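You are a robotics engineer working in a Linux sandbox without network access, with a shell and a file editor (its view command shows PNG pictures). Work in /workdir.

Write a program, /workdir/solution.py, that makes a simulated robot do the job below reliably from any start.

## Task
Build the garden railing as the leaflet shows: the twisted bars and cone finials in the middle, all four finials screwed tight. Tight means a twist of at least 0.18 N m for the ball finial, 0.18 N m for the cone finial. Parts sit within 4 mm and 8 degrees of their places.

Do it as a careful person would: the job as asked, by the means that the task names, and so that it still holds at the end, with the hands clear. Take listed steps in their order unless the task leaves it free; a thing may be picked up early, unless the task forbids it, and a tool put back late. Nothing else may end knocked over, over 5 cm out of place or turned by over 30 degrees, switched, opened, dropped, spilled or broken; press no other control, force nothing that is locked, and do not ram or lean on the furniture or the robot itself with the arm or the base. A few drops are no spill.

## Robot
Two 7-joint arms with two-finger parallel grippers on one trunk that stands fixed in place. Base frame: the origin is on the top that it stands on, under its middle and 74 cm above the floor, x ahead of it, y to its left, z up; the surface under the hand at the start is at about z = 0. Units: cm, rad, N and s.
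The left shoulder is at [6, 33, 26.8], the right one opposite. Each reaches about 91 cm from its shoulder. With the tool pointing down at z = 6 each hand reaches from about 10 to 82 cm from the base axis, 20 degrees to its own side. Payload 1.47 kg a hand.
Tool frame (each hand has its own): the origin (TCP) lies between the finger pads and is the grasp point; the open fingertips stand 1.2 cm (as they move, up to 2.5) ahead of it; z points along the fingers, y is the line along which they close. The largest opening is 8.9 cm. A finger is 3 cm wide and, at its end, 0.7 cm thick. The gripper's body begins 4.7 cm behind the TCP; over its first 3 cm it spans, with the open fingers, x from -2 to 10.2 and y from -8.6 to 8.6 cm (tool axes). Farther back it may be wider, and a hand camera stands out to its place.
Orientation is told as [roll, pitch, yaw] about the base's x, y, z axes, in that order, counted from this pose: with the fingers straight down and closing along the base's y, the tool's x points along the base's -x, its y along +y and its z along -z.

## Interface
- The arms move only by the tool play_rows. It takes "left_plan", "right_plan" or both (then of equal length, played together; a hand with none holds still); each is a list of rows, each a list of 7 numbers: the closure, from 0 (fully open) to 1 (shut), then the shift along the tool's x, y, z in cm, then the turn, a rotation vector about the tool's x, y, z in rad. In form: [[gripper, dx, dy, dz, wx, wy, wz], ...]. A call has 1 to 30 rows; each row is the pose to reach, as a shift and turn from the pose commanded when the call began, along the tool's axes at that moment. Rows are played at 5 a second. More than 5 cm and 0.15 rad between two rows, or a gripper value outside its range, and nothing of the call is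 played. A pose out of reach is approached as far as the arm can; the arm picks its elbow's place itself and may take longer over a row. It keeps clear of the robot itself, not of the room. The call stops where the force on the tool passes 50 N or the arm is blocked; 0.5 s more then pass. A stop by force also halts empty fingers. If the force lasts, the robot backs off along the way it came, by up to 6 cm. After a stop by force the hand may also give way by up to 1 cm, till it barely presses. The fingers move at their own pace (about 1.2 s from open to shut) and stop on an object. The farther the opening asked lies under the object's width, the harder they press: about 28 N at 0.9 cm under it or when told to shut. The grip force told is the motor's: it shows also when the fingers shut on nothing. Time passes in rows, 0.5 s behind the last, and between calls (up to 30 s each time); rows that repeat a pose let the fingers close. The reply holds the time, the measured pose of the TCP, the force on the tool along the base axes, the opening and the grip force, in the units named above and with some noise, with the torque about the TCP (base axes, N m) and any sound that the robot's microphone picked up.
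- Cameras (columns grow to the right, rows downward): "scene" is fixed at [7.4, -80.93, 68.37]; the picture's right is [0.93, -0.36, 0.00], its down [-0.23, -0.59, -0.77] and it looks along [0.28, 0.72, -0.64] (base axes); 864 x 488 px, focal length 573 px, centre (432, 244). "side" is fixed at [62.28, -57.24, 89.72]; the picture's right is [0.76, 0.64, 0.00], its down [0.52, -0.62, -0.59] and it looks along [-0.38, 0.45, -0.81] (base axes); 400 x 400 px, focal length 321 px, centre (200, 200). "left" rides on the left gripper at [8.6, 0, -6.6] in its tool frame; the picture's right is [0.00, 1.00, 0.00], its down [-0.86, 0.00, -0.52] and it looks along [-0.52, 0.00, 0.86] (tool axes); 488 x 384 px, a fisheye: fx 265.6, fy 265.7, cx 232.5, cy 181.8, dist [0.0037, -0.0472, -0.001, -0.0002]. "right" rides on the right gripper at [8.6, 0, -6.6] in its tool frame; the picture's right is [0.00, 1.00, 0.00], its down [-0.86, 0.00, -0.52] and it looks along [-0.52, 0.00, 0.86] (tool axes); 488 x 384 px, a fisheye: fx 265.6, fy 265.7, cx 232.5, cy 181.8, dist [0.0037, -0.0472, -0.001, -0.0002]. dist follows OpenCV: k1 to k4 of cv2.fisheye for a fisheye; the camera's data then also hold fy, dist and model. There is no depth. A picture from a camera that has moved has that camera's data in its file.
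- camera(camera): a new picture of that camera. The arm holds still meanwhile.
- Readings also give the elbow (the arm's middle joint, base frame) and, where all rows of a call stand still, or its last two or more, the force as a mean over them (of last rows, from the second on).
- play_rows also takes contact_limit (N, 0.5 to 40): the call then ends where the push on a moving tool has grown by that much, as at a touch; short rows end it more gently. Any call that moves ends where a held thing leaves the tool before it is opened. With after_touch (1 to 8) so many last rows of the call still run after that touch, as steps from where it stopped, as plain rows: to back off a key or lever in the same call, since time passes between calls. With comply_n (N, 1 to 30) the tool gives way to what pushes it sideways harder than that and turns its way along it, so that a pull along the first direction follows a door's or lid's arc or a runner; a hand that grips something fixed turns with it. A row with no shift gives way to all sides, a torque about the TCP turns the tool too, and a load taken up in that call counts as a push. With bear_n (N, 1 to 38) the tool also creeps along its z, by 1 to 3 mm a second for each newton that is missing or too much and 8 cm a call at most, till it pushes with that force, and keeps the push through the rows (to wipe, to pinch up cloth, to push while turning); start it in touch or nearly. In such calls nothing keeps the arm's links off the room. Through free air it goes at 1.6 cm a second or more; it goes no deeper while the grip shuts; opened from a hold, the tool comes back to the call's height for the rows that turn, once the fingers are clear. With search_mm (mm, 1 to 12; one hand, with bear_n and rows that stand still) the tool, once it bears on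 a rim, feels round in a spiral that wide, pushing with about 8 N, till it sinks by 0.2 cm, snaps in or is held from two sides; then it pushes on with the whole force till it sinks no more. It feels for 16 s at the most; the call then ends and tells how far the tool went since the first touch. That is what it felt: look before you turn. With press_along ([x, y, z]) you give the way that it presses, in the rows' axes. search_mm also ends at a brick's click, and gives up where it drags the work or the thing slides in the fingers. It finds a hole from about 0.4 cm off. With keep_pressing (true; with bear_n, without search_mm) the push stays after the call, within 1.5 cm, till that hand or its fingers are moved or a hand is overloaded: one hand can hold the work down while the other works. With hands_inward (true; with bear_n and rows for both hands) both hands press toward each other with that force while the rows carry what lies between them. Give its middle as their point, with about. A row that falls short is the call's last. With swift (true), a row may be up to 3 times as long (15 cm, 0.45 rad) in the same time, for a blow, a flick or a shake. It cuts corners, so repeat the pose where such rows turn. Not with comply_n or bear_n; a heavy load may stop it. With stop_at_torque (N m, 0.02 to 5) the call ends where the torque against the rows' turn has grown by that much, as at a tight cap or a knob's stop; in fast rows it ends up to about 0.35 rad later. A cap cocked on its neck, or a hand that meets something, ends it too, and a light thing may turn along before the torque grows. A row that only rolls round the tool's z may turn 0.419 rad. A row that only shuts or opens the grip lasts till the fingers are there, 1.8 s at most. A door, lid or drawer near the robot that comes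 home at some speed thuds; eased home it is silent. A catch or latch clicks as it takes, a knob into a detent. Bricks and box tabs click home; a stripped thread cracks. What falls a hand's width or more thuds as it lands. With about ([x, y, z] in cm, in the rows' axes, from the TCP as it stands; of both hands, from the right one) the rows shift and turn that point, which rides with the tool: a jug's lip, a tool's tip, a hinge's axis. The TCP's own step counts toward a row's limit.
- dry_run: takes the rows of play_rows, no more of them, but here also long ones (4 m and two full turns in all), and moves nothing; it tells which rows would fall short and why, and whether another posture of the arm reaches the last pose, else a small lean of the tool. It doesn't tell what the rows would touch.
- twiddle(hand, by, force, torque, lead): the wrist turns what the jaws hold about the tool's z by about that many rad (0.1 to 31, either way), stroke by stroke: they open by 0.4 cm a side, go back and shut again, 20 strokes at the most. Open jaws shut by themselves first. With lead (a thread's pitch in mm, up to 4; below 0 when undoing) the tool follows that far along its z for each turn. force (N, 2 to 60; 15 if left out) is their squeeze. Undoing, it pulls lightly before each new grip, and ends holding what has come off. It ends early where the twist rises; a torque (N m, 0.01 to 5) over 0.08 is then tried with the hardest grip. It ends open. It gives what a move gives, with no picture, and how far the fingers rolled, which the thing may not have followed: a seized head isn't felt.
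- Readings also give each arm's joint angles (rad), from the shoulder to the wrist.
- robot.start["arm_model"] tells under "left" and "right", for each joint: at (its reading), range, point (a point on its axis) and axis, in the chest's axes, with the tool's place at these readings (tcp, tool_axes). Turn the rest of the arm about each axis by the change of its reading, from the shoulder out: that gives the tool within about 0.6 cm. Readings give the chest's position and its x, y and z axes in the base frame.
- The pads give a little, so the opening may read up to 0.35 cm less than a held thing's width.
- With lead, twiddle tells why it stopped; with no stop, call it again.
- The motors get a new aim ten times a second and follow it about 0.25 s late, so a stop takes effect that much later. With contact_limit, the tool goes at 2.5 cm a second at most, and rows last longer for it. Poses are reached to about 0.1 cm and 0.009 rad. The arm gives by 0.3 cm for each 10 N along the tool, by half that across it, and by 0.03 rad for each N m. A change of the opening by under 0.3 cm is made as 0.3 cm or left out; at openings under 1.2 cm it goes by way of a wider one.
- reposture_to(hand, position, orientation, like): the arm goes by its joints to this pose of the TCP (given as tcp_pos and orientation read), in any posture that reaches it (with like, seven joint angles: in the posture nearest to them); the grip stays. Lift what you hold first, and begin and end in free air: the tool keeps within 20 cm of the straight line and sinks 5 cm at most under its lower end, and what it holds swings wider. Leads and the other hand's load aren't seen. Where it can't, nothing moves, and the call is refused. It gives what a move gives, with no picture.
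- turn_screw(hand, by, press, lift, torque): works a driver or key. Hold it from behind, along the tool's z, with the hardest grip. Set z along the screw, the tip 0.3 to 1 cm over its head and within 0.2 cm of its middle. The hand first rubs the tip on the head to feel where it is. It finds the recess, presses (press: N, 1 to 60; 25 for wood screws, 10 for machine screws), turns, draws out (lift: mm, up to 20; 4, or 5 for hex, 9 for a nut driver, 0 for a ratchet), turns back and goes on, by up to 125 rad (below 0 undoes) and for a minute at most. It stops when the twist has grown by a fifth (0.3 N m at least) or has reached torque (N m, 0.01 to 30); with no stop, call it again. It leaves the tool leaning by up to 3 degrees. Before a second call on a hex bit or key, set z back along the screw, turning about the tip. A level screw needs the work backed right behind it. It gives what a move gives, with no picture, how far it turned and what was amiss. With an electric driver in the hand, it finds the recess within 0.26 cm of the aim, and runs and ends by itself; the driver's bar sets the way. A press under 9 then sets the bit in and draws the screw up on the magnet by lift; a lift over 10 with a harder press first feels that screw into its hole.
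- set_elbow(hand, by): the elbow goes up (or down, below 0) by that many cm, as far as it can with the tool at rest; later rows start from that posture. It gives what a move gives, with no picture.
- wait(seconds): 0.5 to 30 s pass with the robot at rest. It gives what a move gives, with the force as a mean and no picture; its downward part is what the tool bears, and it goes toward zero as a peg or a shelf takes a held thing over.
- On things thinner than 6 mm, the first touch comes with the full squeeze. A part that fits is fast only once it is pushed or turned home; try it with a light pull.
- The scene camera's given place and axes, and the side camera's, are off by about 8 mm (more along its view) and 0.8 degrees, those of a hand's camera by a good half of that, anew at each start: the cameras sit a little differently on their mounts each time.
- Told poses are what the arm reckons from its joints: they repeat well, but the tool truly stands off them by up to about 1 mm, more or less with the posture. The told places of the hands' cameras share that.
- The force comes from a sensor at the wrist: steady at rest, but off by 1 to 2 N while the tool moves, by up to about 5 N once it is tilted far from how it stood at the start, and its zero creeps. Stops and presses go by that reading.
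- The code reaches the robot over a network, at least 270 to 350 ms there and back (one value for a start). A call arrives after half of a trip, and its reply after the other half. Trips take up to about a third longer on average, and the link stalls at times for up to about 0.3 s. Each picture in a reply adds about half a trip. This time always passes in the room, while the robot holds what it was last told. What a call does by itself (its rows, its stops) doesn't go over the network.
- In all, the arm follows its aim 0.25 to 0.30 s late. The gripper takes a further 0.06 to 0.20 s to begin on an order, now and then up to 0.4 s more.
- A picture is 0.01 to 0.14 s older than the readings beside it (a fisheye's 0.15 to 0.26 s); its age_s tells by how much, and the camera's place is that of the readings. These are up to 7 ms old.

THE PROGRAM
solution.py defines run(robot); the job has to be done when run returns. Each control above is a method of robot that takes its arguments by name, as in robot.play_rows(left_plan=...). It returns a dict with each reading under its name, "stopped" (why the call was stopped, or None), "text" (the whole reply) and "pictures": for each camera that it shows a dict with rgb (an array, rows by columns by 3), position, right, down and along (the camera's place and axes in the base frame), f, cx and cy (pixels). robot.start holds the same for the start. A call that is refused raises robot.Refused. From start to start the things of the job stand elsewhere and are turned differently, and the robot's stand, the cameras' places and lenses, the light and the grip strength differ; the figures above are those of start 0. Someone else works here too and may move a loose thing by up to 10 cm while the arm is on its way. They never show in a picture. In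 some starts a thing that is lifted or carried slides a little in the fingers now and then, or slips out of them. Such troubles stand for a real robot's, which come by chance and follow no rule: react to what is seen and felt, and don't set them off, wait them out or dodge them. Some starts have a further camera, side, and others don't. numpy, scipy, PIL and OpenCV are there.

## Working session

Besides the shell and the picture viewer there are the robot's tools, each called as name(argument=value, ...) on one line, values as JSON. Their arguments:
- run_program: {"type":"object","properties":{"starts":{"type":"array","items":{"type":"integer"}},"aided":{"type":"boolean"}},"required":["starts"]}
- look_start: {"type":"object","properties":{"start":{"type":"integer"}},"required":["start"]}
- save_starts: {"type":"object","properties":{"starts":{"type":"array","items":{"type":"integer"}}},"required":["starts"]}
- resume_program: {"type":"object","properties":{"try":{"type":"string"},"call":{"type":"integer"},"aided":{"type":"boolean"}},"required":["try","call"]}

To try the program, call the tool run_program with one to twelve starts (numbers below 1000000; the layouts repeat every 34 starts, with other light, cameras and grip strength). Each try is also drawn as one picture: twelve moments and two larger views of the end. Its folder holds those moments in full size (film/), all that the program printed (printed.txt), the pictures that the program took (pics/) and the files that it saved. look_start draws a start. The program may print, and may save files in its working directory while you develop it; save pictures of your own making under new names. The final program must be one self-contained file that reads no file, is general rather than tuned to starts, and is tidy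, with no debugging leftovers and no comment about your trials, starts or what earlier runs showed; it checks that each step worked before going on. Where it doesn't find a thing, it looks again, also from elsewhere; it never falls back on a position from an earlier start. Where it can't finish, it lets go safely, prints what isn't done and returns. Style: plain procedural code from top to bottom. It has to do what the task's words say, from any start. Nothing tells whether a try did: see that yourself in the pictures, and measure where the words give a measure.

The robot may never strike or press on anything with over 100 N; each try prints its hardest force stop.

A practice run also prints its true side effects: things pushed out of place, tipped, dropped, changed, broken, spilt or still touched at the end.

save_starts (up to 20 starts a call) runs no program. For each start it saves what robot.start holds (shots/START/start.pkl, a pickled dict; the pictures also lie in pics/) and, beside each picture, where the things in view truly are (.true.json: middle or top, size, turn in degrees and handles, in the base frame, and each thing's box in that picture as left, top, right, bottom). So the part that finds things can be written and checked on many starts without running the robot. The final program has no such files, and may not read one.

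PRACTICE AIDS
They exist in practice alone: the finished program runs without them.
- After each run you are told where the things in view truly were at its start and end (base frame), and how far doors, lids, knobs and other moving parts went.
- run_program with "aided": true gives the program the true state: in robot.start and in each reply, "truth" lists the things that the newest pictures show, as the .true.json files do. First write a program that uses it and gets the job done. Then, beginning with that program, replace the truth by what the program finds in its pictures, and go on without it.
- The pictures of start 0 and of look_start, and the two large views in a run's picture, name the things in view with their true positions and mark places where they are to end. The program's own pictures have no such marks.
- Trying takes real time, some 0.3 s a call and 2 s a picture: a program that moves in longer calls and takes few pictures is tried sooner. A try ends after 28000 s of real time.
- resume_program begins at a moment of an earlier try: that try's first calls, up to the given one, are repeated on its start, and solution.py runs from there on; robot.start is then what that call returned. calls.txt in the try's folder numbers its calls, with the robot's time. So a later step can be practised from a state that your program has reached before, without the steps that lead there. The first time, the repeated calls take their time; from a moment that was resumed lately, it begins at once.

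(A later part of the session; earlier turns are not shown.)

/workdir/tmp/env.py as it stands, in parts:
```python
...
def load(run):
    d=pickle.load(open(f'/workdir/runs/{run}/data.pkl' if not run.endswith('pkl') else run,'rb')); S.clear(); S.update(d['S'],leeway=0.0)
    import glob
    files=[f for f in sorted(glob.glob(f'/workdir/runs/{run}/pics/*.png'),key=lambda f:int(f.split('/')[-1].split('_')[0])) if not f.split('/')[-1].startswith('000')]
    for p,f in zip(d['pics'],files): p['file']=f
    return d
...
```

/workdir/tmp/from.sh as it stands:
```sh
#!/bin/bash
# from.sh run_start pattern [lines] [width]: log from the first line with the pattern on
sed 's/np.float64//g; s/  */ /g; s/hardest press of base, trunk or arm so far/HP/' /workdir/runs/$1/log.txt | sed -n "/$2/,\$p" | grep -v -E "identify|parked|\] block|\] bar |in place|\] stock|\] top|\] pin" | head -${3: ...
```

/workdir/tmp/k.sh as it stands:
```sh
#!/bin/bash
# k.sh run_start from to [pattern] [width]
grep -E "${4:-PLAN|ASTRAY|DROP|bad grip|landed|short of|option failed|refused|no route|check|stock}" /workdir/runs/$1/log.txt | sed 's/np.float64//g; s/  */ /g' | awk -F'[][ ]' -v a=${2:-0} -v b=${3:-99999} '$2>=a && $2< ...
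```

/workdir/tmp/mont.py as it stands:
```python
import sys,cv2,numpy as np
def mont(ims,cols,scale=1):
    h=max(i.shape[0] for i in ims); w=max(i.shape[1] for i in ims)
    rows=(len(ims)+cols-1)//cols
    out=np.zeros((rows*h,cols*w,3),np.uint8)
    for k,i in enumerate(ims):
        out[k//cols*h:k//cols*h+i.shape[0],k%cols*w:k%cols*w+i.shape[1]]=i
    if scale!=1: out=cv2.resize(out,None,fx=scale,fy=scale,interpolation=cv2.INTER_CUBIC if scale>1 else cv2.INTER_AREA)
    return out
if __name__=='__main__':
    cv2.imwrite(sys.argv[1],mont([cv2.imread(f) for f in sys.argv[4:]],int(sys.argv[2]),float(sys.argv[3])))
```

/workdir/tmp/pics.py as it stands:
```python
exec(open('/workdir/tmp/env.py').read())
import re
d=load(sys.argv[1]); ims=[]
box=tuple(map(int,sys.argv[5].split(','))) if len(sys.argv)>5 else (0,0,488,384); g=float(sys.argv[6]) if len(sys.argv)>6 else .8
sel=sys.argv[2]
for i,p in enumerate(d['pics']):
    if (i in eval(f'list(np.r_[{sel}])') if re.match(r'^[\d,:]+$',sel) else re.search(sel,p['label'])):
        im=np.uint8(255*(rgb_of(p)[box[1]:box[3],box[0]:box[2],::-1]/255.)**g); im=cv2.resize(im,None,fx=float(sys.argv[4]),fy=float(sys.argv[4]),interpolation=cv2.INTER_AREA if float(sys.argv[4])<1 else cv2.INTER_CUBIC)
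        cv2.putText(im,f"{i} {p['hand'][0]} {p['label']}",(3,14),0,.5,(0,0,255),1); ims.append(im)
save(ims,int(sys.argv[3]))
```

run_program(starts=[277,282,284,285,286,293,296,303,304,305], aided=true)

```text
start 277: the program ran to its end; ended at 2793 s after 1128 calls; force stops 0; side effects: none; picture: runs/021_start277/film.png
truly, at the start (base frame, cm): foot rail middle [28.5, -7.0, 2.3], turned -90.0 degrees; plain bar middle [38.2, 24.8, 10.3], turned -77.0 degrees; copper knuckle middle [43.3, -6.5, 1.5], turned -146.0 degrees; twisted bar middle [37.0, 29.7, 10.3], turned -77.0 degrees; copper knuckle middle [17.0, -10.7, 1.5], turned 176.0 degrees; twisted bar middle [39.3, 20.0, 10.3], turned -77.0 degrees; copper knuckle middle [17.7, -44.5, 1.5], turned -172.0 degrees; plain bar middle [40.5, 15.1, 10.3], turned -77.0 degrees; copper knuckle middle [8.4, -23.1, 1.5], turned -121.0 degrees; straight rail middle [43.7, -27.6, 1.6], turned -79.0 degrees; scrolled rail middle [52.5, -12.5, 1.6], turned 91.0 degrees; ball finial middle [11.0, 17.4, 1.2], turned 167.0 degrees; cone finial middle [33.1, 37.4, 1.2], turned 76.0 degrees; cone finial middle [22.3, 13.9, 1.2], turned 118.0 degrees; ball finial middle [17.2, 25.6, 2.0], turned -127.0 degrees; rail rest middle [46.9, -27.0, 0.6], turned -79.0 degrees
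truly, at the end (base frame, cm): foot rail middle [28.5, -7.0, 2.3], turned -90.0 degrees; plain bar middle [28.5, -19.0, 10.7], turned 178.0 degrees; copper knuckle middle [28.4, -11.0, 17.0], turned 34.0 degrees; twisted bar middle [28.5, -11.0, 10.7], turned 178.0 degrees; copper knuckle middle [28.5, -18.9, 17.0], turned 66.0 degrees; twisted bar middle [28.5, -3.0, 10.7], turned -1.0 degrees; copper knuckle middle [28.4, -3.0, 17.0], turned 152.0 degrees; plain bar middle [28.5, 5.0, 10.7], turned 178.0 degrees; copper knuckle middle [28.4, 5.0, 17.0], turned 90.0 degrees; straight rail middle [28.5, -7.0, 15.1], turned 90.0 degrees; scrolled rail middle [28.4, -7.0, 20.1], turned 90.0 degrees; ball finial middle [28.5, 5.0, 21.3], turned 63.0 degrees; cone finial middle [28.5, -3.0, 22.0], turned -137.0 degrees; cone finial middle [28.5, -11.0, 22.0], turned 14.0 degrees; ball finial middle [28.5, -19.0, 21.3], turned -128.0 degrees
the knuckle has left the fingers; looking again
the scrolled rail has left the fingers; looking again
the cone finial has left the fingers; looking again
The railing is built and all four finials are tight.
real time 3108 cpu 201 MB 232

start 282: the program ran to its end; ended at 1811 s after 689 calls; force stops 0; side effects: none; picture: runs/021_start282/film.png
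truly, at the start (base frame, cm): foot rail middle [23.5, -2.0, 2.3], turned -90.0 degrees; plain bar middle [38.4, 28.9, 10.3], turned -58.0 degrees; copper knuckle middle [9.5, -23.5, 1.5], turned -20.0 degrees; twisted bar middle [35.8, 33.2, 10.3], turned -58.0 degrees; copper knuckle middle [28.4, -27.9, 1.5], turned 72.0 degrees; twisted bar middle [41.1, 24.7, 10.3], turned -58.0 degrees; copper knuckle middle [26.4, -53.5, 1.5], turned 49.0 degrees; plain bar middle [43.7, 20.4, 10.3], turned -58.0 degrees; copper knuckle middle [21.4, -42.3, 1.5], turned -47.0 degrees; straight rail middle [36.0, -25.8, 1.6], turned -80.0 degrees; scrolled rail middle [46.7, -26.8, 1.6], turned 93.0 degrees; ball finial middle [21.3, 20.4, 1.2], turned -25.0 degrees; cone finial middle [16.8, 33.8, 1.2], turned 180.0 degrees; cone finial middle [5.6, 11.0, 1.2], turned 156.0 degrees; ball finial middle [25.6, 28.9, 1.2], turned 18.0 degrees; bar block middle [39.8, 26.8, 2.0], turned -58.0 degrees
truly, at the end (base frame, cm): foot rail middle [23.5, -2.0, 2.3], turned -90.0 degrees; plain bar middle [23.5, -14.0, 10.7], turned 180.0 degrees; copper knuckle middle [23.5, 10.1, 17.0], turned -139.0 degrees; twisted bar middle [23.5, 2.0, 10.7], turned 179.0 degrees; copper knuckle middle [23.5, -14.1, 17.0], turned -48.0 degrees; twisted bar middle [23.5, -6.0, 10.7], turned -3.0 degrees; copper knuckle middle [23.5, -6.0, 17.0], turned -71.0 degrees; plain bar middle [23.5, 10.0, 10.7], turned 0.0 degrees; copper knuckle middle [23.5, 2.0, 17.0], turned -77.0 degrees; straight rail middle [23.5, -2.1, 15.1], turned -90.0 degrees; scrolled rail middle [23.5, -2.0, 20.1], turned -90.0 degrees; ball finial middle [21.3, 20.4, 1.2], turned -25.0 degrees; cone finial middle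 [16.8, 33.8, 1.2], turned 180.0 degrees; cone finial middle [23.5, -6.0, 22.0], turned 6.0 degrees; ball finial middle [25.6, 28.9, 1.2], turned 18.0 degrees
the knuckle is not where it was; looking again
Stopped: the cone finial cannot be fitted. Not done: cone finial, ball finial, ball finial.
real time 2042 cpu 420 MB 236

start 284: the program ran to its end; ended at 2681 s after 1004 calls; force stops 0; side effects: none; picture: runs/021_start284/film.png
truly, at the start (base frame, cm): foot rail middle [26.3, -9.3, 2.3], turned 88.0 degrees; plain bar middle [43.2, 22.6, 10.3], turned -82.0 degrees; copper knuckle middle [8.9, -9.1, 1.5], turned 112.0 degrees; twisted bar middle [42.5, 27.6, 10.3], turned -82.0 degrees; copper knuckle middle [38.0, -2.0, 1.5], turned 11.0 degrees; twisted bar middle [43.9, 17.7, 10.3], turned -82.0 degrees; copper knuckle middle [25.0, -38.5, 1.5], turned 58.0 degrees; plain bar middle [44.6, 12.7, 10.3], turned -82.0 degrees; copper knuckle middle [14.5, -39.4, 1.5], turned 115.0 degrees; straight rail middle [46.2, -25.9, 1.6], turned -92.0 degrees; scrolled rail middle [50.6, -29.4, 2.8], turned -95.0 degrees; ball finial middle [19.6, 23.6, 2.0], turned -109.0 degrees; cone finial middle [22.5, 36.6, 1.2], turned -44.0 degrees; cone finial middle [13.8, 9.9, 1.2], turned -110.0 degrees; ball finial middle [33.2, 22.6, 2.0], turned -63.0 degrees; bar block middle [43.5, 20.2, 2.0], turned -82.0 degrees
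truly, at the end (base frame, cm): foot rail middle [26.3, -9.3, 2.3], turned 88.0 degrees; plain bar middle [26.8, 2.7, 10.7], turned 175.0 degrees; copper knuckle middle [26.2, -13.3, 17.0], turned -161.0 degrees; twisted bar middle [26.2, -13.3, 10.7], turned 176.0 degrees; copper knuckle middle [25.9, -21.3, 17.0], turned -20.0 degrees; twisted bar middle [26.5, -5.3, 10.7], turned 176.0 degrees; copper knuckle middle [26.4, -5.2, 17.0], turned 176.0 degrees; plain bar middle [25.9, -21.3, 10.7], turned -4.0 degrees; copper knuckle middle [26.8, 2.7, 17.0], turned 172.0 degrees; straight rail middle [26.4, -9.3, 15.1], turned -92.0 degrees; scrolled rail middle [26.3, -9.3, 20.1], turned 88.0 degrees; ball finial middle [26.7, 2.7, 21.3], turned -158.0 degrees; cone finial middle [26.4, -5.3, 22.0], turned -175.0 degrees; cone finial middle [26.2, -13.3, 22.0], turned 120.0 degrees; ball finial middle [25.9, -21.3, 21.3], turned -129.0 degrees
the part has left the fingers; looking again
the part has left the fingers; looking again
The railing is built and all four finials are tight.
real time 2929 cpu 166 MB 246

start 285: the program ran to its end; ended at 3885 s after 1581 calls; force stops 0; side effects: none; picture: runs/021_start285/film.png
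truly, at the start (base frame, cm): foot rail middle [26.8, -5.9, 2.3], turned 176.0 degrees; plain bar middle [44.6, 17.9, 10.3], turned -127.0 degrees; copper knuckle middle [34.5, -58.3, 1.5], turned 179.0 degrees; twisted bar middle [47.6, 21.9, 10.3], turned -127.0 degrees; copper knuckle middle [13.9, -17.5, 1.5], turned 166.0 degrees; twisted bar middle [41.6, 14.0, 10.3], turned -127.0 degrees; copper knuckle middle [28.7, -19.5, 1.5], turned 87.0 degrees; plain bar middle [38.5, 10.0, 10.3], turned -127.0 degrees; copper knuckle middle [13.4, -22.8, 1.5], turned -55.0 degrees; straight rail middle [35.5, -36.9, 1.6], turned -113.0 degrees; scrolled rail middle [41.4, -39.5, 2.8], turned -113.0 degrees; ball finial middle [18.3, 10.2, 1.2], turned -3.0 degrees; cone finial middle [27.3, 40.0, 1.2], turned -83.0 degrees; cone finial middle [25.3, 19.4, 1.2], turned -165.0 degrees; ball finial middle [33.2, 31.2, 1.2], turned -78.0 degrees; railing leaflet middle [65.4, -12.3, 13.3], turned -91.0 degrees
truly, at the end (base frame, cm): foot rail middle [26.8, -5.8, 2.3], turned 176.0 degrees; plain bar middle [14.9, -4.9, 10.7], turned -96.0 degrees; copper knuckle middle [38.8, -6.7, 17.0], turned -66.0 degrees; twisted bar middle [30.8, -6.1, 10.7], turned -96.0 degrees; copper knuckle middle [22.7, -5.5, 17.0], turned 100.0 degrees; twisted bar middle [22.8, -5.5, 10.7], turned 84.0 degrees; copper knuckle middle [30.8, -6.2, 17.0], turned -129.0 degrees; plain bar middle [38.8, -6.7, 10.7], turned -96.0 degrees; copper knuckle middle [14.8, -5.0, 17.0], turned -80.0 degrees; straight rail middle [26.8, -5.8, 15.1], turned -4.0 degrees; scrolled rail middle [26.8, -5.9, 20.1], turned 176.0 degrees; ball finial middle [14.9, -4.9, 21.3], turned -36.0 degrees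; cone finial middle [22.8, -5.5, 22.0], turned 92.0 degrees; cone finial middle [30.8, -6.1, 22.0], turned 109.0 degrees; ball finial middle [38.8, -6.8, 21.3], turned 54.0 degrees
the straight rail does not go in; looking again
the straight rail cannot be gripped as planned; looking again
the straight rail cannot be gripped as planned; looking again
the scrolled rail does not go in; looking again
there is no way for the scrolled rail; trying another way to put it down
the cone finial has left the fingers; looking again
The railing is built and all four finials are tight.
real time 4012 cpu 270 MB 278

start 286: the program ran to its end; ended at 2582 s after 906 calls; force stops 0; side effects: none; picture: runs/021_start286/film.png
truly, at the start (base frame, cm): foot rail middle [36.8, -0.9, 2.3], turned -175.0 degrees; plain bar middle [37.2, 26.9, 10.3], turned -82.0 degrees; copper knuckle middle [10.5, -49.8, 1.5], turned -175.0 degrees; twisted bar middle [36.5, 31.8, 10.3], turned -82.0 degrees; copper knuckle middle [53.8, -31.1, 1.5], turned 115.0 degrees; twisted bar middle [37.9, 21.9, 10.3], turned -82.0 degrees; copper knuckle middle [15.6, -24.9, 1.5], turned 84.0 degrees; plain bar middle [38.5, 17.0, 10.3], turned -82.0 degrees; copper knuckle middle [24.9, -23.8, 1.5], turned 73.0 degrees; straight rail middle [29.9, -40.9, 1.6], turned -81.0 degrees; scrolled rail middle [36.2, -39.9, 2.8], turned -81.0 degrees; ball finial middle [15.8, 20.1, 1.2], turned -143.0 degrees; cone finial middle [24.7, 40.6, 1.2], turned -62.0 degrees; cone finial middle [15.9, 2.9, 1.2], turned 93.0 degrees; ball finial middle [19.4, 14.4, 2.0], turned -86.0 degrees; bar block middle [37.5, 24.4, 2.0], turned -82.0 degrees
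truly, at the end (base frame, cm): foot rail middle [36.7, -0.9, 2.3], turned -175.0 degrees; plain bar middle [24.8, -1.9, 10.7], turned 92.0 degrees; copper knuckle middle [40.7, -0.5, 17.0], turned 99.0 degrees; twisted bar middle [32.8, -1.2, 10.7], turned 93.0 degrees; copper knuckle middle [24.8, -1.9, 17.0], turned 59.0 degrees; twisted bar middle [40.7, -0.5, 10.7], turned -87.0 degrees; copper knuckle middle [48.8, 0.1, 17.0], turned 59.0 degrees; plain bar middle [48.7, 0.1, 10.7], turned -88.0 degrees; copper knuckle middle [32.8, -1.2, 17.0], turned -102.0 degrees; straight rail middle [36.7, -0.9, 15.1], turned 4.0 degrees; scrolled rail middle [36.8, -0.8, 20.1], turned 5.0 degrees; ball finial middle [48.7, 0.1, 21.3], turned 155.0 degrees; cone finial middle [40.7, -0.5, 22.0], turned 102.0 degrees; cone finial middle [32.8, -1.2, 22.0], turned -102.0 degrees; ball finial middle [24.8, -1.9, 21.3], turned 35.0 degrees
The railing is built and all four finials are tight.
real time 2995 cpu 162 MB 294

start 293: the program ran to its end; ended at 2836 s after 1085 calls; force stops 0; side effects: none; picture: runs/021_start293/film.png
truly, at the start (base frame, cm): foot rail middle [30.9, -13.7, 2.3], turned -3.0 degrees; plain bar middle [42.7, 17.5, 10.3], turned -105.0 degrees; copper knuckle middle [12.4, -48.6, 1.5], turned 9.0 degrees; twisted bar middle [43.9, 22.3, 10.3], turned -105.0 degrees; copper knuckle middle [23.3, -36.8, 1.5], turned -48.0 degrees; twisted bar middle [41.4, 12.7, 10.3], turned -105.0 degrees; copper knuckle middle [27.9, -27.2, 1.5], turned -84.0 degrees; plain bar middle [40.1, 7.8, 10.3], turned -105.0 degrees; copper knuckle middle [12.7, -40.5, 1.5], turned -87.0 degrees; straight rail middle [33.5, -44.0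, 1.6], turned -89.0 degrees; scrolled rail middle [39.9, -43.9, 2.8], turned -89.0 degrees; ball finial middle [21.4, 13.0, 1.2], turned 117.0 degrees; cone finial middle [18.6, 28.9, 2.8], turned -114.0 degrees; cone finial middle [14.4, -0.4, 1.2], turned -104.0 degrees; ball finial middle [24.7, 27.7, 2.0], turned -109.0 degrees; bar block middle [42.0, 15.1, 2.0], turned -105.0 degrees
truly, at the end (base frame, cm): foot rail middle [30.9, -13.7, 2.3], turned -3.0 degrees; plain bar middle [18.9, -13.0, 10.7], turned 174.0 degrees; copper knuckle middle [18.9, -13.0, 17.0], turned -138.0 degrees; twisted bar middle [34.9, -13.9, 10.7], turned -96.0 degrees; copper knuckle middle [34.9, -13.9, 17.0], turned 161.0 degrees; twisted bar middle [26.9, -13.4, 10.7], turned 84.0 degrees; copper knuckle middle [43.0, -14.4, 17.0], turned 123.0 degrees; plain bar middle [42.9, -14.4, 10.7], turned 84.0 degrees; copper knuckle middle [27.0, -13.4, 17.0], turned -87.0 degrees; straight rail middle [30.9, -13.7, 15.1], turned -4.0 degrees; scrolled rail middle [31.0, -13.6, 20.1], turned 177.0 degrees; ball finial middle [42.9, -14.4, 21.3], turned -28.0 degrees; cone finial middle [26.9, -13.4, 22.0], turned 123.0 degrees; cone finial middle [34.9, -13.9, 22.0], turned -177.0 degrees; ball finial middle [18.9, -13.0, 21.3], turned 53.0 degrees
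the part has left the fingers; looking again
the cone finial has left the fingers; looking again
the ball finial has left the fingers; looking again
The railing is built and all four finials are tight.
real time 3180 cpu 239 MB 270

start 296: the program ran to its end; ended at 2794 s after 1065 calls; force stops 0; side effects: none; picture: runs/021_start296/film.png
truly, at the start (base frame, cm): foot rail middle [30.0, -10.0, 2.3], turned 178.0 degrees; plain bar middle [35.4, 13.3, 10.3], turned -73.0 degrees; copper knuckle middle [25.8, -65.1, 1.5], turned -156.0 degrees; twisted bar middle [33.9, 18.1, 10.3], turned -73.0 degrees; copper knuckle middle [18.0, -27.1, 1.5], turned -108.0 degrees; twisted bar middle [36.8, 8.5, 10.3], turned -73.0 degrees; copper knuckle middle [25.0, -21.5, 1.5], turned -113.0 degrees; plain bar middle [38.3, 3.7, 10.3], turned -73.0 degrees; copper knuckle middle [12.3, -52.2, 1.5], turned -14.0 degrees; straight rail middle [36.9, -46.6, 1.6], turned -95.0 degrees; scrolled rail middle [43.3, -47.1, 2.8], turned -95.0 degrees; ball finial middle [15.9, 1.7, 1.2], turned 151.0 degrees; cone finial middle [7.2, 13.3, 1.2], turned 144.0 degrees; cone finial middle [13.4, 7.9, 2.8], turned -105.0 degrees; ball finial middle [16.1, 16.9, 2.0], turned -64.0 degrees; bar block middle [36.1, 10.9, 2.0], turned -73.0 degrees
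truly, at the end (base frame, cm): foot rail middle [30.0, -10.0, 2.3], turned 178.0 degrees; plain bar middle [41.9, -10.3, 10.7], turned -94.0 degrees; copper knuckle middle [42.0, -10.3, 17.0], turned -128.0 degrees; twisted bar middle [34.0, -10.1, 10.7], turned -93.0 degrees; copper knuckle middle [26.0, -9.9, 17.0], turned -79.0 degrees; twisted bar middle [26.0, -9.9, 10.7], turned -94.0 degrees; copper knuckle middle [18.0, -9.6, 17.0], turned -107.0 degrees; plain bar middle [18.0, -9.6, 10.7], turned -94.0 degrees; copper knuckle middle [34.0, -10.1, 17.0], turned 43.0 degrees; straight rail middle [29.9, -9.9, 15.1], turned -2.0 degrees; scrolled rail middle [30.0, -10.0, 20.1], turned -1.0 degrees; ball finial middle [41.9, -10.3, 21.3], turned -5.0 degrees; cone finial middle [26.0, -9.9, 22.0], turned -52.0 degrees; cone finial middle [34.0, -10.1, 22.0], turned 175.0 degrees; ball finial middle [18.0, -9.6, 21.3], turned 94.0 degrees
the knuckle has left the fingers; looking again
the cone finial has swung in the fingers; looking again
The railing is built and all four finials are tight.
real time 3302 cpu 182 MB 232

start 303: the program ran to its end; ended at 2635 s after 957 calls; force stops 0; side effects: none; picture: runs/021_start303/film.png
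truly, at the start (base frame, cm): foot rail middle [24.9, 8.5, 2.3], turned 4.0 degrees; plain bar middle [41.2, 32.4, 10.3], turned -79.0 degrees; copper knuckle middle [10.6, -17.0, 1.5], turned 113.0 degrees; twisted bar middle [40.2, 37.3, 10.3], turned -79.0 degrees; copper knuckle middle [12.5, -5.8, 1.5], turned -26.0 degrees; twisted bar middle [42.2, 27.5, 10.3], turned -79.0 degrees; copper knuckle middle [53.0, -23.6, 1.5], turned 112.0 degrees; plain bar middle [43.2, 22.6, 10.3], turned -79.0 degrees; copper knuckle middle [26.4, -40.5, 1.5], turned 111.0 degrees; straight rail middle [26.8, -17.9, 1.6], turned -112.0 degrees; scrolled rail middle [32.8, -20.3, 2.8], turned -112.0 degrees; ball finial middle [10.9, 23.8, 1.2], turned -111.0 degrees; cone finial middle [18.4, 39.5, 1.2], turned 164.0 degrees; cone finial middle [27.7, 25.7, 1.2], turned 5.0 degrees; ball finial middle [17.5, 32.4, 2.0], turned -78.0 degrees; bar block middle [41.7, 30.0, 2.0], turned -79.0 degrees
truly, at the end (base frame, cm): foot rail middle [24.9, 8.5, 2.3], turned 4.0 degrees; plain bar middle [13.0, 7.7, 10.7], turned 92.0 degrees; copper knuckle middle [36.9, 9.5, 17.0], turned -93.0 degrees; twisted bar middle [20.9, 8.3, 10.7], turned 93.0 degrees; copper knuckle middle [20.9, 8.3, 17.0], turned -52.0 degrees; twisted bar middle [28.9, 8.8, 10.7], turned 93.0 degrees; copper knuckle middle [12.9, 7.7, 17.0], turned 26.0 degrees; plain bar middle [36.9, 9.5, 10.7], turned -87.0 degrees; copper knuckle middle [29.0, 8.9, 17.0], turned -7.0 degrees; straight rail middle [24.9, 8.5, 15.1], turned 4.0 degrees; scrolled rail middle [24.9, 8.6, 20.1], turned 4.0 degrees; ball finial middle [36.9, 9.5, 21.3], turned -50.0 degrees; cone finial middle [20.9, 8.3, 22.0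], turned 103.0 degrees; cone finial middle [28.9, 8.9, 22.0], turned 100.0 degrees; ball finial middle [13.0, 7.7, 21.3], turned 169.0 degrees
the straight rail has left the fingers; looking again
The railing is built and all four finials are tight.
real time 3095 cpu 327 MB 237

start 304: the program ran to its end; ended at 3039 s after 1147 calls; force stops 0; side effects: none; picture: runs/021_start304/film.png
truly, at the start (base frame, cm): foot rail middle [27.0, 5.0, 2.3], turned -95.0 degrees; plain bar middle [41.0, 39.5, 10.3], turned -86.0 degrees; copper knuckle middle [22.9, -38.7, 1.5], turned 155.0 degrees; twisted bar middle [40.7, 44.5, 10.3], turned -86.0 degrees; copper knuckle middle [39.6, -6.3, 1.5], turned -112.0 degrees; twisted bar middle [41.4, 34.5, 10.3], turned -86.0 degrees; copper knuckle middle [15.9, -22.0, 1.5], turned 31.0 degrees; plain bar middle [41.7, 29.6, 10.3], turned -86.0 degrees; copper knuckle middle [7.8, -7.0, 1.5], turned 95.0 degrees; straight rail middle [41.7, -26.2, 1.6], turned -85.0 degrees; scrolled rail middle [30.7, -37.6, 1.6], turned -93.0 degrees; ball finial middle [32.8, 29.5, 2.0], turned -112.0 degrees; cone finial middle [19.5, 47.9, 1.2], turned -99.0 degrees; cone finial middle [16.2, 26.7, 2.8], turned -99.0 degrees; ball finial middle [18.7, 38.0, 2.0], turned -92.0 degrees; railing leaflet middle [58.6, 12.0, 13.3], turned -88.0 degrees
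truly, at the end (base frame, cm): foot rail middle [27.0, 5.0, 2.3], turned -95.0 degrees; plain bar middle [25.9, -6.9, 10.7], turned 173.0 degrees; copper knuckle middle [27.3, 9.1, 17.0], turned 65.0 degrees; twisted bar middle [26.6, 1.0, 10.7], turned 173.0 degrees; copper knuckle middle [25.9, -6.9, 17.0], turned 63.0 degrees; twisted bar middle [27.3, 9.0, 10.7], turned -7.0 degrees; copper knuckle middle [28.0, 17.1, 17.0], turned 87.0 degrees; plain bar middle [28.0, 17.0, 10.7], turned 172.0 degrees; copper knuckle middle [26.6, 1.0, 17.0], turned 30.0 degrees; straight rail middle [27.0, 5.1, 15.1], turned 85.0 degrees; scrolled rail middle [26.9, 5.1, 20.1], turned -95.0 degrees; ball finial middle [25.9, -6.9, 21.3], turned -84.0 degrees; cone finial middle [26.6, 1.0, 22.0], turned -99.0 degrees; cone finial middle [27.3, 9.0, 22.0], turned -10.0 degrees; ball finial middle [28.0, 17.0, 21.3], turned -132.0 degrees
the cone finial has left the fingers; looking again
the part has left the fingers; looking again
The railing is built and all four finials are tight.
real time 3359 cpu 226 MB 244

start 305: the program ran to its end; ended at 2438 s after 874 calls; force stops 0; side effects: none; picture: runs/021_start305/film.png
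truly, at the start (base frame, cm): foot rail middle [37.4, -8.0, 2.3], turned 0.0 degrees; plain bar middle [37.5, 14.1, 10.3], turned -88.0 degrees; copper knuckle middle [49.1, -44.6, 1.5], turned -105.0 degrees; twisted bar middle [37.3, 19.1, 10.3], turned -88.0 degrees; copper knuckle middle [36.6, -54.4, 1.5], turned 32.0 degrees; twisted bar middle [37.6, 9.1, 10.3], turned -88.0 degrees; copper knuckle middle [23.6, -40.8, 1.5], turned -39.0 degrees; plain bar middle [37.8, 4.1, 10.3], turned -88.0 degrees; copper knuckle middle [6.4, -22.0, 1.5], turned 126.0 degrees; straight rail middle [33.1, -36.6, 1.6], turned -70.0 degrees; scrolled rail middle [39.1, -34.4, 2.8], turned -70.0 degrees; ball finial middle [10.9, 6.2, 1.2], turned -41.0 degrees; cone finial middle [38.4, 32.5, 1.2], turned 102.0 degrees; cone finial middle [26.8, 3.5, 1.2], turned 59.0 degrees; ball finial middle [33.6, 25.9, 2.0], turned -63.0 degrees; bar block middle [37.5, 11.6, 2.0], turned -88.0 degrees
truly, at the end (base frame, cm): foot rail middle [37.4, -8.0, 2.3], turned 0.0 degrees; plain bar middle [25.5, -8.1, 10.7], turned 89.0 degrees; copper knuckle middle [25.4, -8.1, 17.0], turned -134.0 degrees; twisted bar middle [33.5, -8.0, 10.7], turned 89.0 degrees; copper knuckle middle [33.4, -8.0, 17.0], turned -118.0 degrees; twisted bar middle [41.5, -8.0, 10.7], turned 89.0 degrees; copper knuckle middle [41.4, -7.9, 17.0], turned 170.0 degrees; plain bar middle [49.4, -7.9, 10.7], turned 88.0 degrees; copper knuckle middle [49.4, -7.9, 17.0], turned 37.0 degrees; straight rail middle [37.5, -8.0, 15.1], turned -180.0 degrees; scrolled rail middle [37.4, -8.0, 20.1], turned -180.0 degrees; ball finial middle [49.4, -7.9, 21.3], turned 59.0 degrees; cone finial middle [33.5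, -8.0, 22.0], turned 131.0 degrees; cone finial middle [41.5, -7.9, 22.0], turned 122.0 degrees; ball finial middle [25.5, -8.1, 21.3], turned -95.0 degrees
The railing is built and all four finials are tight.
real time 2899 cpu 174 MB 286
```

```bash
cd /workdir; tmp/from.sh 021_start282 "PLAN cone 4" 70 170
```

```text
[1442 p117] PLAN cone 4.0 left -4.4 6.2 stop [16.766 31.227 1.699] 1.76
[1463 p117] option failed [20.022 36.263 10.225] 0.3717018508911133
[1463 p117] PLAN cone 4.0 left -8.4 6.2 stop [16.766 31.227 1.699] 1.76
[1480 p117] option failed [20.022 36.263 10.225] 0.3717018508911133
[1480 p117] PLAN cone 4.0 left -12.4 6.2 stop [16.766 31.227 1.699] 1.76
[1497 p117] option failed [20.022 36.263 10.225] 0.3717018508911133
[1497 p117] PLAN cone 4.0 left -16.4 6.2 stop [16.766 31.227 1.699] 1.76
[1514 p117] option failed [20.022 36.263 10.225] 0.3717018508911133
[1514 p117] PLAN cone 4.0 left -20.4 6.2 stop [16.766 31.227 1.699] 1.76
[1532 p117] option failed [20.022 36.263 10.225] 0.3717018508911133
[1532 p117] PLAN cone 4.0 left -24.4 6.2 stop [16.766 31.227 1.699] 1.76
[1550 p117] option failed [20.022 36.263 10.225] 0.3717018508911133
[1550 p117] PLAN cone 4.0 left -28.4 6.2 stop [16.766 31.227 1.699] 1.76
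[1567 p117] option failed [20.022 36.263 10.225] 0.3717018508911133
[1567 p117] PLAN cone 4.0 left -32.4 6.2 stop [16.766 31.227 1.699] 1.76
[1584 p117] option failed [20.022 36.263 10.225] 0.3717018508911133
[1584 p117] PLAN cone 4.0 left -36.4 6.2 stop [16.766 31.227 1.699] 1.76
[1602 p117] option failed [20.022 36.263 10.225] 0.3717018508911133
[1602 p117] PLAN cone 4.0 left -40.4 6.2 stop [16.766 31.227 1.699] 1.76
[1620 p117] option failed [20.022 36.263 10.225] 0.3717018508911133
[1620 p117] PLAN cone 4.0 left -44.4 6.2 stop [16.766 31.227 1.699] 1.76
[1638 p117] option failed [20.022 36.263 10.225] 0.3717018508911133
[1638 p117] PLAN cone 4.0 left -48.4 6.2 stop [16.766 31.227 1.699] 1.76
[1658 p117] option failed [20.022 36.263 10.225] 0.3717018508911133
[1658 p117] PLAN cone 4.0 left -52.4 6.2 stop [16.766 31.227 1.699] 1.76
[1675 p117] option failed [20.022 36.263 10.225] 0.3717018508911133
[1675 p117] PLAN cone 4.0 left -56.4 6.2 stop [16.766 31.227 1.699] 1.76
[1694 p117] option failed [20.022 36.263 10.225] 0.3717018508911133
[1694 p117] PLAN cone 4.0 left -60.4 6.2 stop [16.766 31.227 1.699] 1.76
[1714 p117] option failed [20.022 36.263 10.225] 0.3717018508911133
[1714 p117] PLAN cone 4.0 left -64.4 6.2 stop [16.766 31.227 1.699] 1.76
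[1732 p117] option failed [20.022 36.263 10.225] 0.3717018508911133
[1732 p117] PLAN cone 4.0 left -68.4 6.2 stop [16.766 31.227 1.699] 1.76
[1750 p117] option failed [20.022 36.263 10.225] 0.3717018508911133
[1750 p117] PLAN cone 4.0 left -72.4 6.2 stop [16.766 31.227 1.699] 1.76
[1769 p117] option failed [20.022 36.263 10.225] 0.3717018508911133
[1769 p117] PLAN cone 4.0 left -76.4 6.2 stop [16.766 31.227 1.699] 1.76
[1788 p117] option failed [20.022 36.263 10.225] 0.3717018508911133
[1788 p117] PLAN cone 4.0 left -80.4 6.2 stop [16.766 31.227 1.699] 1.76
[1806 p117] option failed [20.022 36.263 10.225] 0.3717018508911133
```

```bash
cd /workdir && tmp/k.sh 021_start285 0 9999 "PLAN|ASTRAY|bad grip|landed|no route|option failed" 150 | head -50
```

```text
[184 p30] PLAN twisted -4.0 left 6.7 0 [47.712 21.844 0.8 ] 0.0
[300 p36] PLAN twisted 4.0 left 6.7 0 [41.638 13.913 0.8 ] 0.0
[381 p42] PLAN plain -12.0 left 7.0 0 [38.602 9.94 0.8 ] 0.0
[458 p48] PLAN plain 12.0 left 6.9 0 [44.661 17.921 0.8 ] 0.0
[544 p54] PLAN straight 0.0 right 5.9 0 [ 35.573 -37.002 1.318] 0.0
[934 p75] ASTRAY the straight rail does not go in 
[950 p75] landed -0.28 [35.49, -36.9, 3.48] [0.012, 0.061, 1.183] F [0.0, -0.1, -3.8] gap 2.4
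[1006 p85] PLAN straight 0.0 right 4.4 0.0 stop rough [ 35.602 -37.298 1.789] 0.55
[1032 p87] bad grip [35.87, -37.18, 3.64] [0.361, 0.007, 1.175] F [-1.0, -0.1, 1.8] gap 4.97
[1036 p87] ASTRAY the straight rail cannot be gripped as planned 
[1089 p97] PLAN straight 0.0 right 4.4 0.0 stop rough [ 35.564 -37.35 2.023] 0.57
[1112 p99] bad grip [36.18, -37.72, 3.92] [-0.564, 0.0, -1.964] F [-0.7, -0.2, 1.2] gap 4.97
[1115 p99] ASTRAY the straight rail cannot be gripped as planned 
[1162 p109] PLAN straight 0.0 right 3.6 1.0 stop rough [ 35.489 -37.174 1.395] 0.0
[1211 p111] landed 0.75 [52.98, -50.79, 2.65] [0.0, 0.002, -2.094] F [0.0, -0.1, -3.1] gap 2.4
[1226 p113] PLAN straight 0.0 right 6.9 0 [ 54.013 -48.841 0.045] 0.0
[1290 p119] PLAN knuckle -12.0 right 5.7 0 [ 34.456 -58.494 0. ] 0.0
[1379 p124] PLAN knuckle -4.0 left 5.2 0 [ 28.645 -19.566 0. ] 0.0
[1441 p129] PLAN knuckle 4.0 right 3.0 1.2 [ 13.923 -17.537 0. ] 0.0
[1520 p134] PLAN knuckle 12.0 right 2.2 2.4 [ 13.337 -22.88 0. ] 0.0
[1547 p134] option failed [ 16.604 -22.88 10.15 ] 1.0925527954101564
[1614 p139] PLAN scrolled 0.0 right 6.9 0 [ 41.463 -39.514 1.289] 0.0
[1982 p159] ASTRAY the scrolled rail does not go in 
[1993 p159] landed 0.56 [34.15, -61.0, 2.68] [-0.009, 0.019, 2.22] F [-0.3, -0.5, -5.7] gap 2.4
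[2047 p169] PLAN scrolled 0.0 right 6.8 0 [ 34.178 -61.156 0.14 ] 0.0
[2106 p175] PLAN cone -4.0 right 2.1 0.0 stop rough [26.109 16.859 1.699] 1.76
[2153 p177] landed -0.06 [22.03, 23.06, 2.73] [0.0, 0.002, 0.0] F [-0.3, 0.0, -0.6] gap 2.69
[2176 p179] PLAN cone -4.0 left 3.4 0 stop [19.664 23.02 1.699] 1.76
[2219 p181] landed -0.12 [47.34, 38.21, 2.44] [-0.003, 1.122, -0.529] F [-3.0, -1.7, 0.4] gap 2.69
[2224 p181] PLAN cone -4.0 left 6.9 0 [46. 39. 0.] 0.0
[2245 p183] ASTRAY the cone finial has left the fingers 
[2297 p193] PLAN cone -4.0 left 6.9 0 [46.049 38.295 0. ] 0.0
[2617 p201] PLAN cone 4.0 left 2.6 1.0 stop rough [29.996 40.356 1.699] 1.76
[2658 p203] landed 0.01 [41.62, 46.82, 3.05] [0.0, -0.503, 0.522] F [-0.3, 0.6, 0.3] gap 2.69
[2671 p205] PLAN cone 4.0 left 3.8 0 stop [40.122 45.988 1.699] 1.76
[2705 p207] landed -0.13 [43.38, 46.21, 2.43] [0.002, 1.122, -0.52] F [-3.3, -2.0, 0.9] gap 2.69
[2710 p207] PLAN cone 4.0 left 6.9 0 [42. 47. 0.] 0.0
[3024 p215] PLAN ball -12.0 right 2.0 2.4 stop [35.114 31.724 1.219] 1.52
[3093 p217] landed -0.27 [34.3, 28.82, 2.87] [0.002, 0.969, -1.567] F [-0.4, -0.3, -0.2] gap 2.57
[3098 p217] PLAN ball -12.0 right 4.8 0 [34. 31. 0.] 0.0
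[3448 p225] PLAN ball 12.0 right 0.9 0.0 stop rough [18.411 12.131 1.219] 1.52
[3490 p227] landed 0.04 [18.03, 14.96, 2.8] [0.0, 0.0, -0.003] F [0.2, -1.0, 0.0] gap 2.64
[3517 p229] PLAN ball 12.0 right 2.6 0 stop [15.746 14.877 1.219] 1.52
[3557 p231] landed 0.40 [27.12, 19.7, 3.88] [-0.002, -0.562, -2.62] F [0.4, -0.5, 0.1] gap 2.64
[3561 p231] PLAN ball 12.0 right 5.1 0 [26. 19. 0.] 0.0
```

```bash
cd /workdir && cat > tmp/t1.py <<'E'
exec(open('/workdir/tmp/env.py').read())
d=load('021_start282')
L=[l for l in d['log'] if l.get('call')=='dry_run']
for l in L[-2:]: print(l['text'][:700]); print(np.array(l['args'].get('left_plan')).round(2))
i=[k for k,l in enumerate(d['log']) if l.get('call')=='dry_run'][-1]
for l in d['log'][i-4:i+3]: print(l['call'], l.get('left_tcp_pos'), l.get('left_orientation'), l.get('left_joint angles'), l.get('stopped'), l.get('refused'))
E
python3 tmp/t1.py
```

```text
left hand would fall short: row 2 (row 2: the arm would meet the robot's body; short by 1.1 cm and 0.0 rad; no clear posture reaches the last pose from here)
[[ 0.56  1.41  1.54  4.15 -0.   -0.   -0.  ]
 [ 0.56  1.41  1.54  7.15 -0.   -0.   -0.  ]]
left hand would fall short: row 2 (row 2: the arm would meet the robot's body; short by 1.1 cm and 0.0 rad; no clear posture reaches the last pose from here)
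[[ 0.56  1.41  1.54  4.15 -0.   -0.   -0.  ]
 [ 0.56  1.41  1.54  7.15 -0.   -0.   -0.  ]]
reposture_to [20.03, 36.26, 10.22] [-0.623, -0.487, -1.379] [-0.504, -0.218, -0.01, 2.74, 0.178, 1.377, 0.984] None None
dry_run None None None None None
play_rows [20.03, 36.26, 10.22] [-0.623, -0.487, -1.379] [-0.504, -0.218, -0.01, 2.74, 0.178, 1.377, 0.984] None None
reposture_to [20.03, 36.26, 10.22] [-0.623, -0.487, -1.379] [-0.504, -0.218, -0.01, 2.74, 0.178, 1.377, 0.984] None None
dry_run None None None None None
```

```bash
cd /workdir && sed 's/np.float64//g; s/  */ /g' runs/021_start285/log.txt | awk -F'[][ ]' '$2>=540 && $2<=1000' | grep -v -E "identify|in place|MOVE" | cut -c1-150 | head -90
```

```text
[544 p54] railing [-0.006 -0.05 ] 0.9
[544 p54] check plain [((-0.02), 0.77), ((0.58), 0.51), ((1.3), 0.4), ((2.1), 0.28), ((2.84), 0.22), ((3.43), 0.27)]
[544 p54] TRUE plain bar [14.8, -4.9, 10.7] [1.2, 20.2] -94.0 0
[544 p54] PLAN straight 0.0 right 5.9 0 [ 35.573 -37.002 1.318] 0.0
[547 p54] parked left True
[556 p55] refit straight [-0.14 0.225 -0.078] 0.0 0.68 0.82 []
[560 p56] refit straight [0.067 0.127 0.028] 0.0 0.67 0.83 []
[560 p56] TRUE straight rail [35.5, -36.9, 1.6] [1.2, 2.0] -113.0 0
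[566 p56] grip [35.47, -36.68, 3.15] [-0.002, -0.002, 1.161] F [0.3, -0.4, -0.3] gap 2.4
[580 p58] held straight 3 0.42 [-0. 0.04 -0.27 -0. 0. -0.01]
[580 p58] held straight 1 0.36 [-0.17 0.01 -0. -0. 0.02 -0.01]
[580 p58] railing [0.063 0.201] 0.74
[580 p58] pin [0.007 0.005] 0.51
[580 p58] pin [ 0.008 -0.039] 0.43
[587 p58] over [0.003 0. ]
[591 p58] TRUE straight rail [26.8, -5.9, 19.4] [18.6, 20.2] -5.0 2
[591 p58] in -0.75 [26.64, -5.98, 21.34] [0.003, -0.023, 3.065] F [-0.2, 0.0, -3.8] gap 2.4
[592 p59] held straight 3 0.38 [ 0.37 0.07 -0.21 -0. -0.03 -0. ]
[592 p59] held straight 1 0.33 [ 0.31 0.02 0. 0. -0.06 -0.01]
[604 p61] held straight 3 0.36 [ 0.24 0.06 -0.33 0. -0.02 -0. ]
[604 p61] held straight 1 0.27 [ 0.03 0.01 -0. -0. -0. 0. ]
[604 p61] railing [ 0.006 -0.035] 0.78
[604 p61] pin [-0.001 -0.021] 0.57
[604 p61] pin [ 0.061 -0.027] 0.65
[616 p61] gauge 0.67 [-0.4 -0.2 -2.2]
[626 p63] held straight 3 0.4 [ 0.18 0.04 0.36 -0. -0.02 -0.01]
[626 p63] held straight 1 0.29 [ 0.41 0.07 0. 0. -0.04 -0.02]
[626 p63] railing [-0.004 0.038] 0.72
[626 p63] pin [0.004 0.001] 0.63
[626 p63] pin [ 0.251 -0.01 ] 0.72
[634 p63] over [-0.038 -0.005]
[636 p63] TRUE straight rail [27.1, -5.9, 20.7] [20.2, 21.2] -4.0 0
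[636 p63] in -0.10 [26.93, -5.96, 22.65] [0.0, 0.012, 3.079] F [-0.4, 0.0, -2.7] gap 2.4
[638 p63] hop [-0.025 -0.025]
[642 p63] over [0.023 0.056]
[645 p63] TRUE straight rail [27.0, -5.9, 20.8] [20.2, 21.4] -3.0 1
[645 p63] in -0.00 [26.85, -5.97, 22.75] [0.005, 0.021, 3.088] F [-0.5, 0.1, -3.6] gap 2.4
[646 p63] hop [-0.075 0.025]
[651 p63] over [-0.044 0.018]
[654 p63] TRUE straight rail [27.1, -6.0, 20.8] [20.2, 21.4] -4.0 1
[654 p63] in -0.03 [26.96, -6.02, 22.73] [-0.004, 0.022, 3.07] F [-0.3, -0.2, -2.8] gap 2.4
[655 p63] hop [ 0.025 -0.1 ]
[660 p63] over [-0.033 0.022]
[662 p63] TRUE straight rail [27.1, -5.9, 20.8] [20.2, 21.4] -4.0 1
[662 p63] in -0.02 [26.89, -5.89, 22.74] [0.004, 0.026, 3.079] F [-0.6, -0.2, -3.6] gap 2.4
[664 p63] hop [0.075 0.05 ]
[668 p63] over [-0.014 0.009]
[671 p63] TRUE straight rail [27.0, -5.9, 20.7] [20.2, 21.2] -3.0 0
[671 p63] in -0.11 [26.83, -5.99, 22.64] [0.004, 0.022, 3.087] F [-0.1, -0.2, -2.9] gap 2.4
[672 p63] hop [-0.1 -0.1]
[678 p63] over [ 0.004 -0.029]
[680 p63] TRUE straight rail [27.2, -5.8, 20.7] [20.2, 21.1] -4.0 0
[680 p63] in -0.16 [26.99, -5.83, 22.59] [0.0, 0.021, 3.078] F [-0.3, -0.1, -2.5] gap 2.4
[691 p65] held straight 3 0.39 [-0.24 -0.01 0.4 0. 0.01 0.01]
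[691 p65] railing [ 0.018 -0.026] 0.8
[691 p65] pin [ 0.003 -0.001] 0.68
[691 p65] pin [0.026 0.006] 0.54
[699 p65] over [-0.048 -0.041]
[700 p65] gauge 0.22 [-0.4 -0.2 -2.9]
[711 p67] held straight 3 0.43 [-0.02 -0.01 0.22 -0. 0. -0. ]
[711 p67] held straight 1 0.34 [ 0.17 0.03 0. -0. -0.01 -0. ]
[711 p67] railing [-0.038 0.038] 0.73
[711 p67] pin [ 0.019 -0.002] 0.53
[711 p67] pin [ 0.105 -0.014] 0.47
[719 p67] over [0.03 0.063]
[721 p67] TRUE straight rail [27.1, -5.9, 20.7] [20.2, 21.1] -4.0 0
[721 p67] in 0.02 [26.88, -5.96, 22.59] [0.009, 0.023, 3.07] F [-0.5, -0.1, -2.3] gap 2.4
[722 p67] hop [-0.025 -0.025]
[727 p67] over [ 0.014 -0.025]
[729 p67] TRUE straight rail [27.1, -5.9, 20.7] [20.2, 21.1] -4.0 0
[729 p67] in 0.02 [26.93, -5.9, 22.59] [0.004, 0.03, 3.084] F [-0.5, 0.0, -2.6] gap 2.4
[730 p67] hop [-0.05 0.05]
[735 p67] over [-0.068 -0.043]
[738 p67] TRUE straight rail [27.2, -5.9, 20.6] [20.2, 21.1] -5.0 0
[738 p67] in -0.00 [26.99, -5.97, 22.57] [0.003, 0.03, 3.066] F [-0.6, -0.3, -2.2] gap 2.4
[739 p67] hop [ 0.075 -0.025]
[744 p67] over [ 0.007 -0.038]
[746 p67] TRUE straight rail [27.0, -5.8, 20.6] [20.2, 21.0] -4.0 0
[746 p67] in -0.01 [26.78, -5.88, 22.56] [0.004, 0.029, 3.076] F [-0.5, -0.3, -2.4] gap 2.4
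[748 p67] hop [0.025 0.075]
[753 p67] over [-0.06 -0.054]
[755 p67] TRUE straight rail [27.2, -5.9, 20.6] [20.2, 21.0] -4.0 0
[755 p67] in -0.02 [26.98, -5.96, 22.55] [0.001, 0.03, 3.084] F [-0.6, 0.0, -2.6] gap 2.4
[756 p67] hop [ 0.025 -0.1 ]
[761 p67] over [-0.07 0.015]
[763 p67] TRUE straight rail [27.2, -5.8, 20.6] [20.2, 21.0] -4.0 0
[763 p67] in -0.02 [26.99, -5.88, 22.55] [0.002, 0.03, 3.072] F [-0.5, -0.1, -3.1] gap 2.4
[774 p69] held straight 3 0.41 [-0.15 -0.06 0.23 0. 0.01 0. ]
[774 p69] held straight 1 0.34 [ 0. -0.03 0. -0. -0.01 -0. ]
[774 p69] railing [ 0.056 -0.024] 0.79
```

```bash
cd /workdir && python3 tmp/pics.py 021_start285 "55,56,57,58,114,116,141,142,172" 3 1; grep -E "held (straight|scrolled)" runs/021_*/log.txt | sed 's/np.float64//g; s/  */ /g' | awk '{split($1,a,"/"); k=a[2]" "$4; if ($5==3) q[k]=q[k]" "$6} END {for (k in q) print k, q[k]}' | sort | cut -c1-150
```

```text
021_start277 scrolled  0.81 0.96
021_start277 straight  0.69 0.89
021_start282 scrolled  0.97 1.0
021_start282 straight  0.79 1.0
021_start284 scrolled  0.73 0.84
021_start284 straight  0.95 0.99
021_start285 scrolled  0.41 0.39 0.32 0.36 0.38 0.4 0.37 0.41 0.36 0.93 0.99
021_start285 straight  0.42 0.38 0.36 0.4 0.39 0.43 0.41 0.45 0.44 0.46 0.94 1.0
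021_start286 scrolled  0.9 1.0
021_start286 straight  0.72 1.0
021_start293 scrolled  0.55 0.59
021_start293 straight  0.97 0.99 0.88 0.91 1.0
021_start296 scrolled  0.51 0.53
021_start296 straight  1.0 0.99
021_start303 scrolled  0.92 1.0
021_start303 straight  0.52 0.6
021_start304 scrolled  0.89 0.94
021_start304 straight  0.96 0.88 0.97 0.88 0.91 0.95 0.96 1.0
021_start305 scrolled  0.9 0.99
021_start305 straight  0.94 0.98
```

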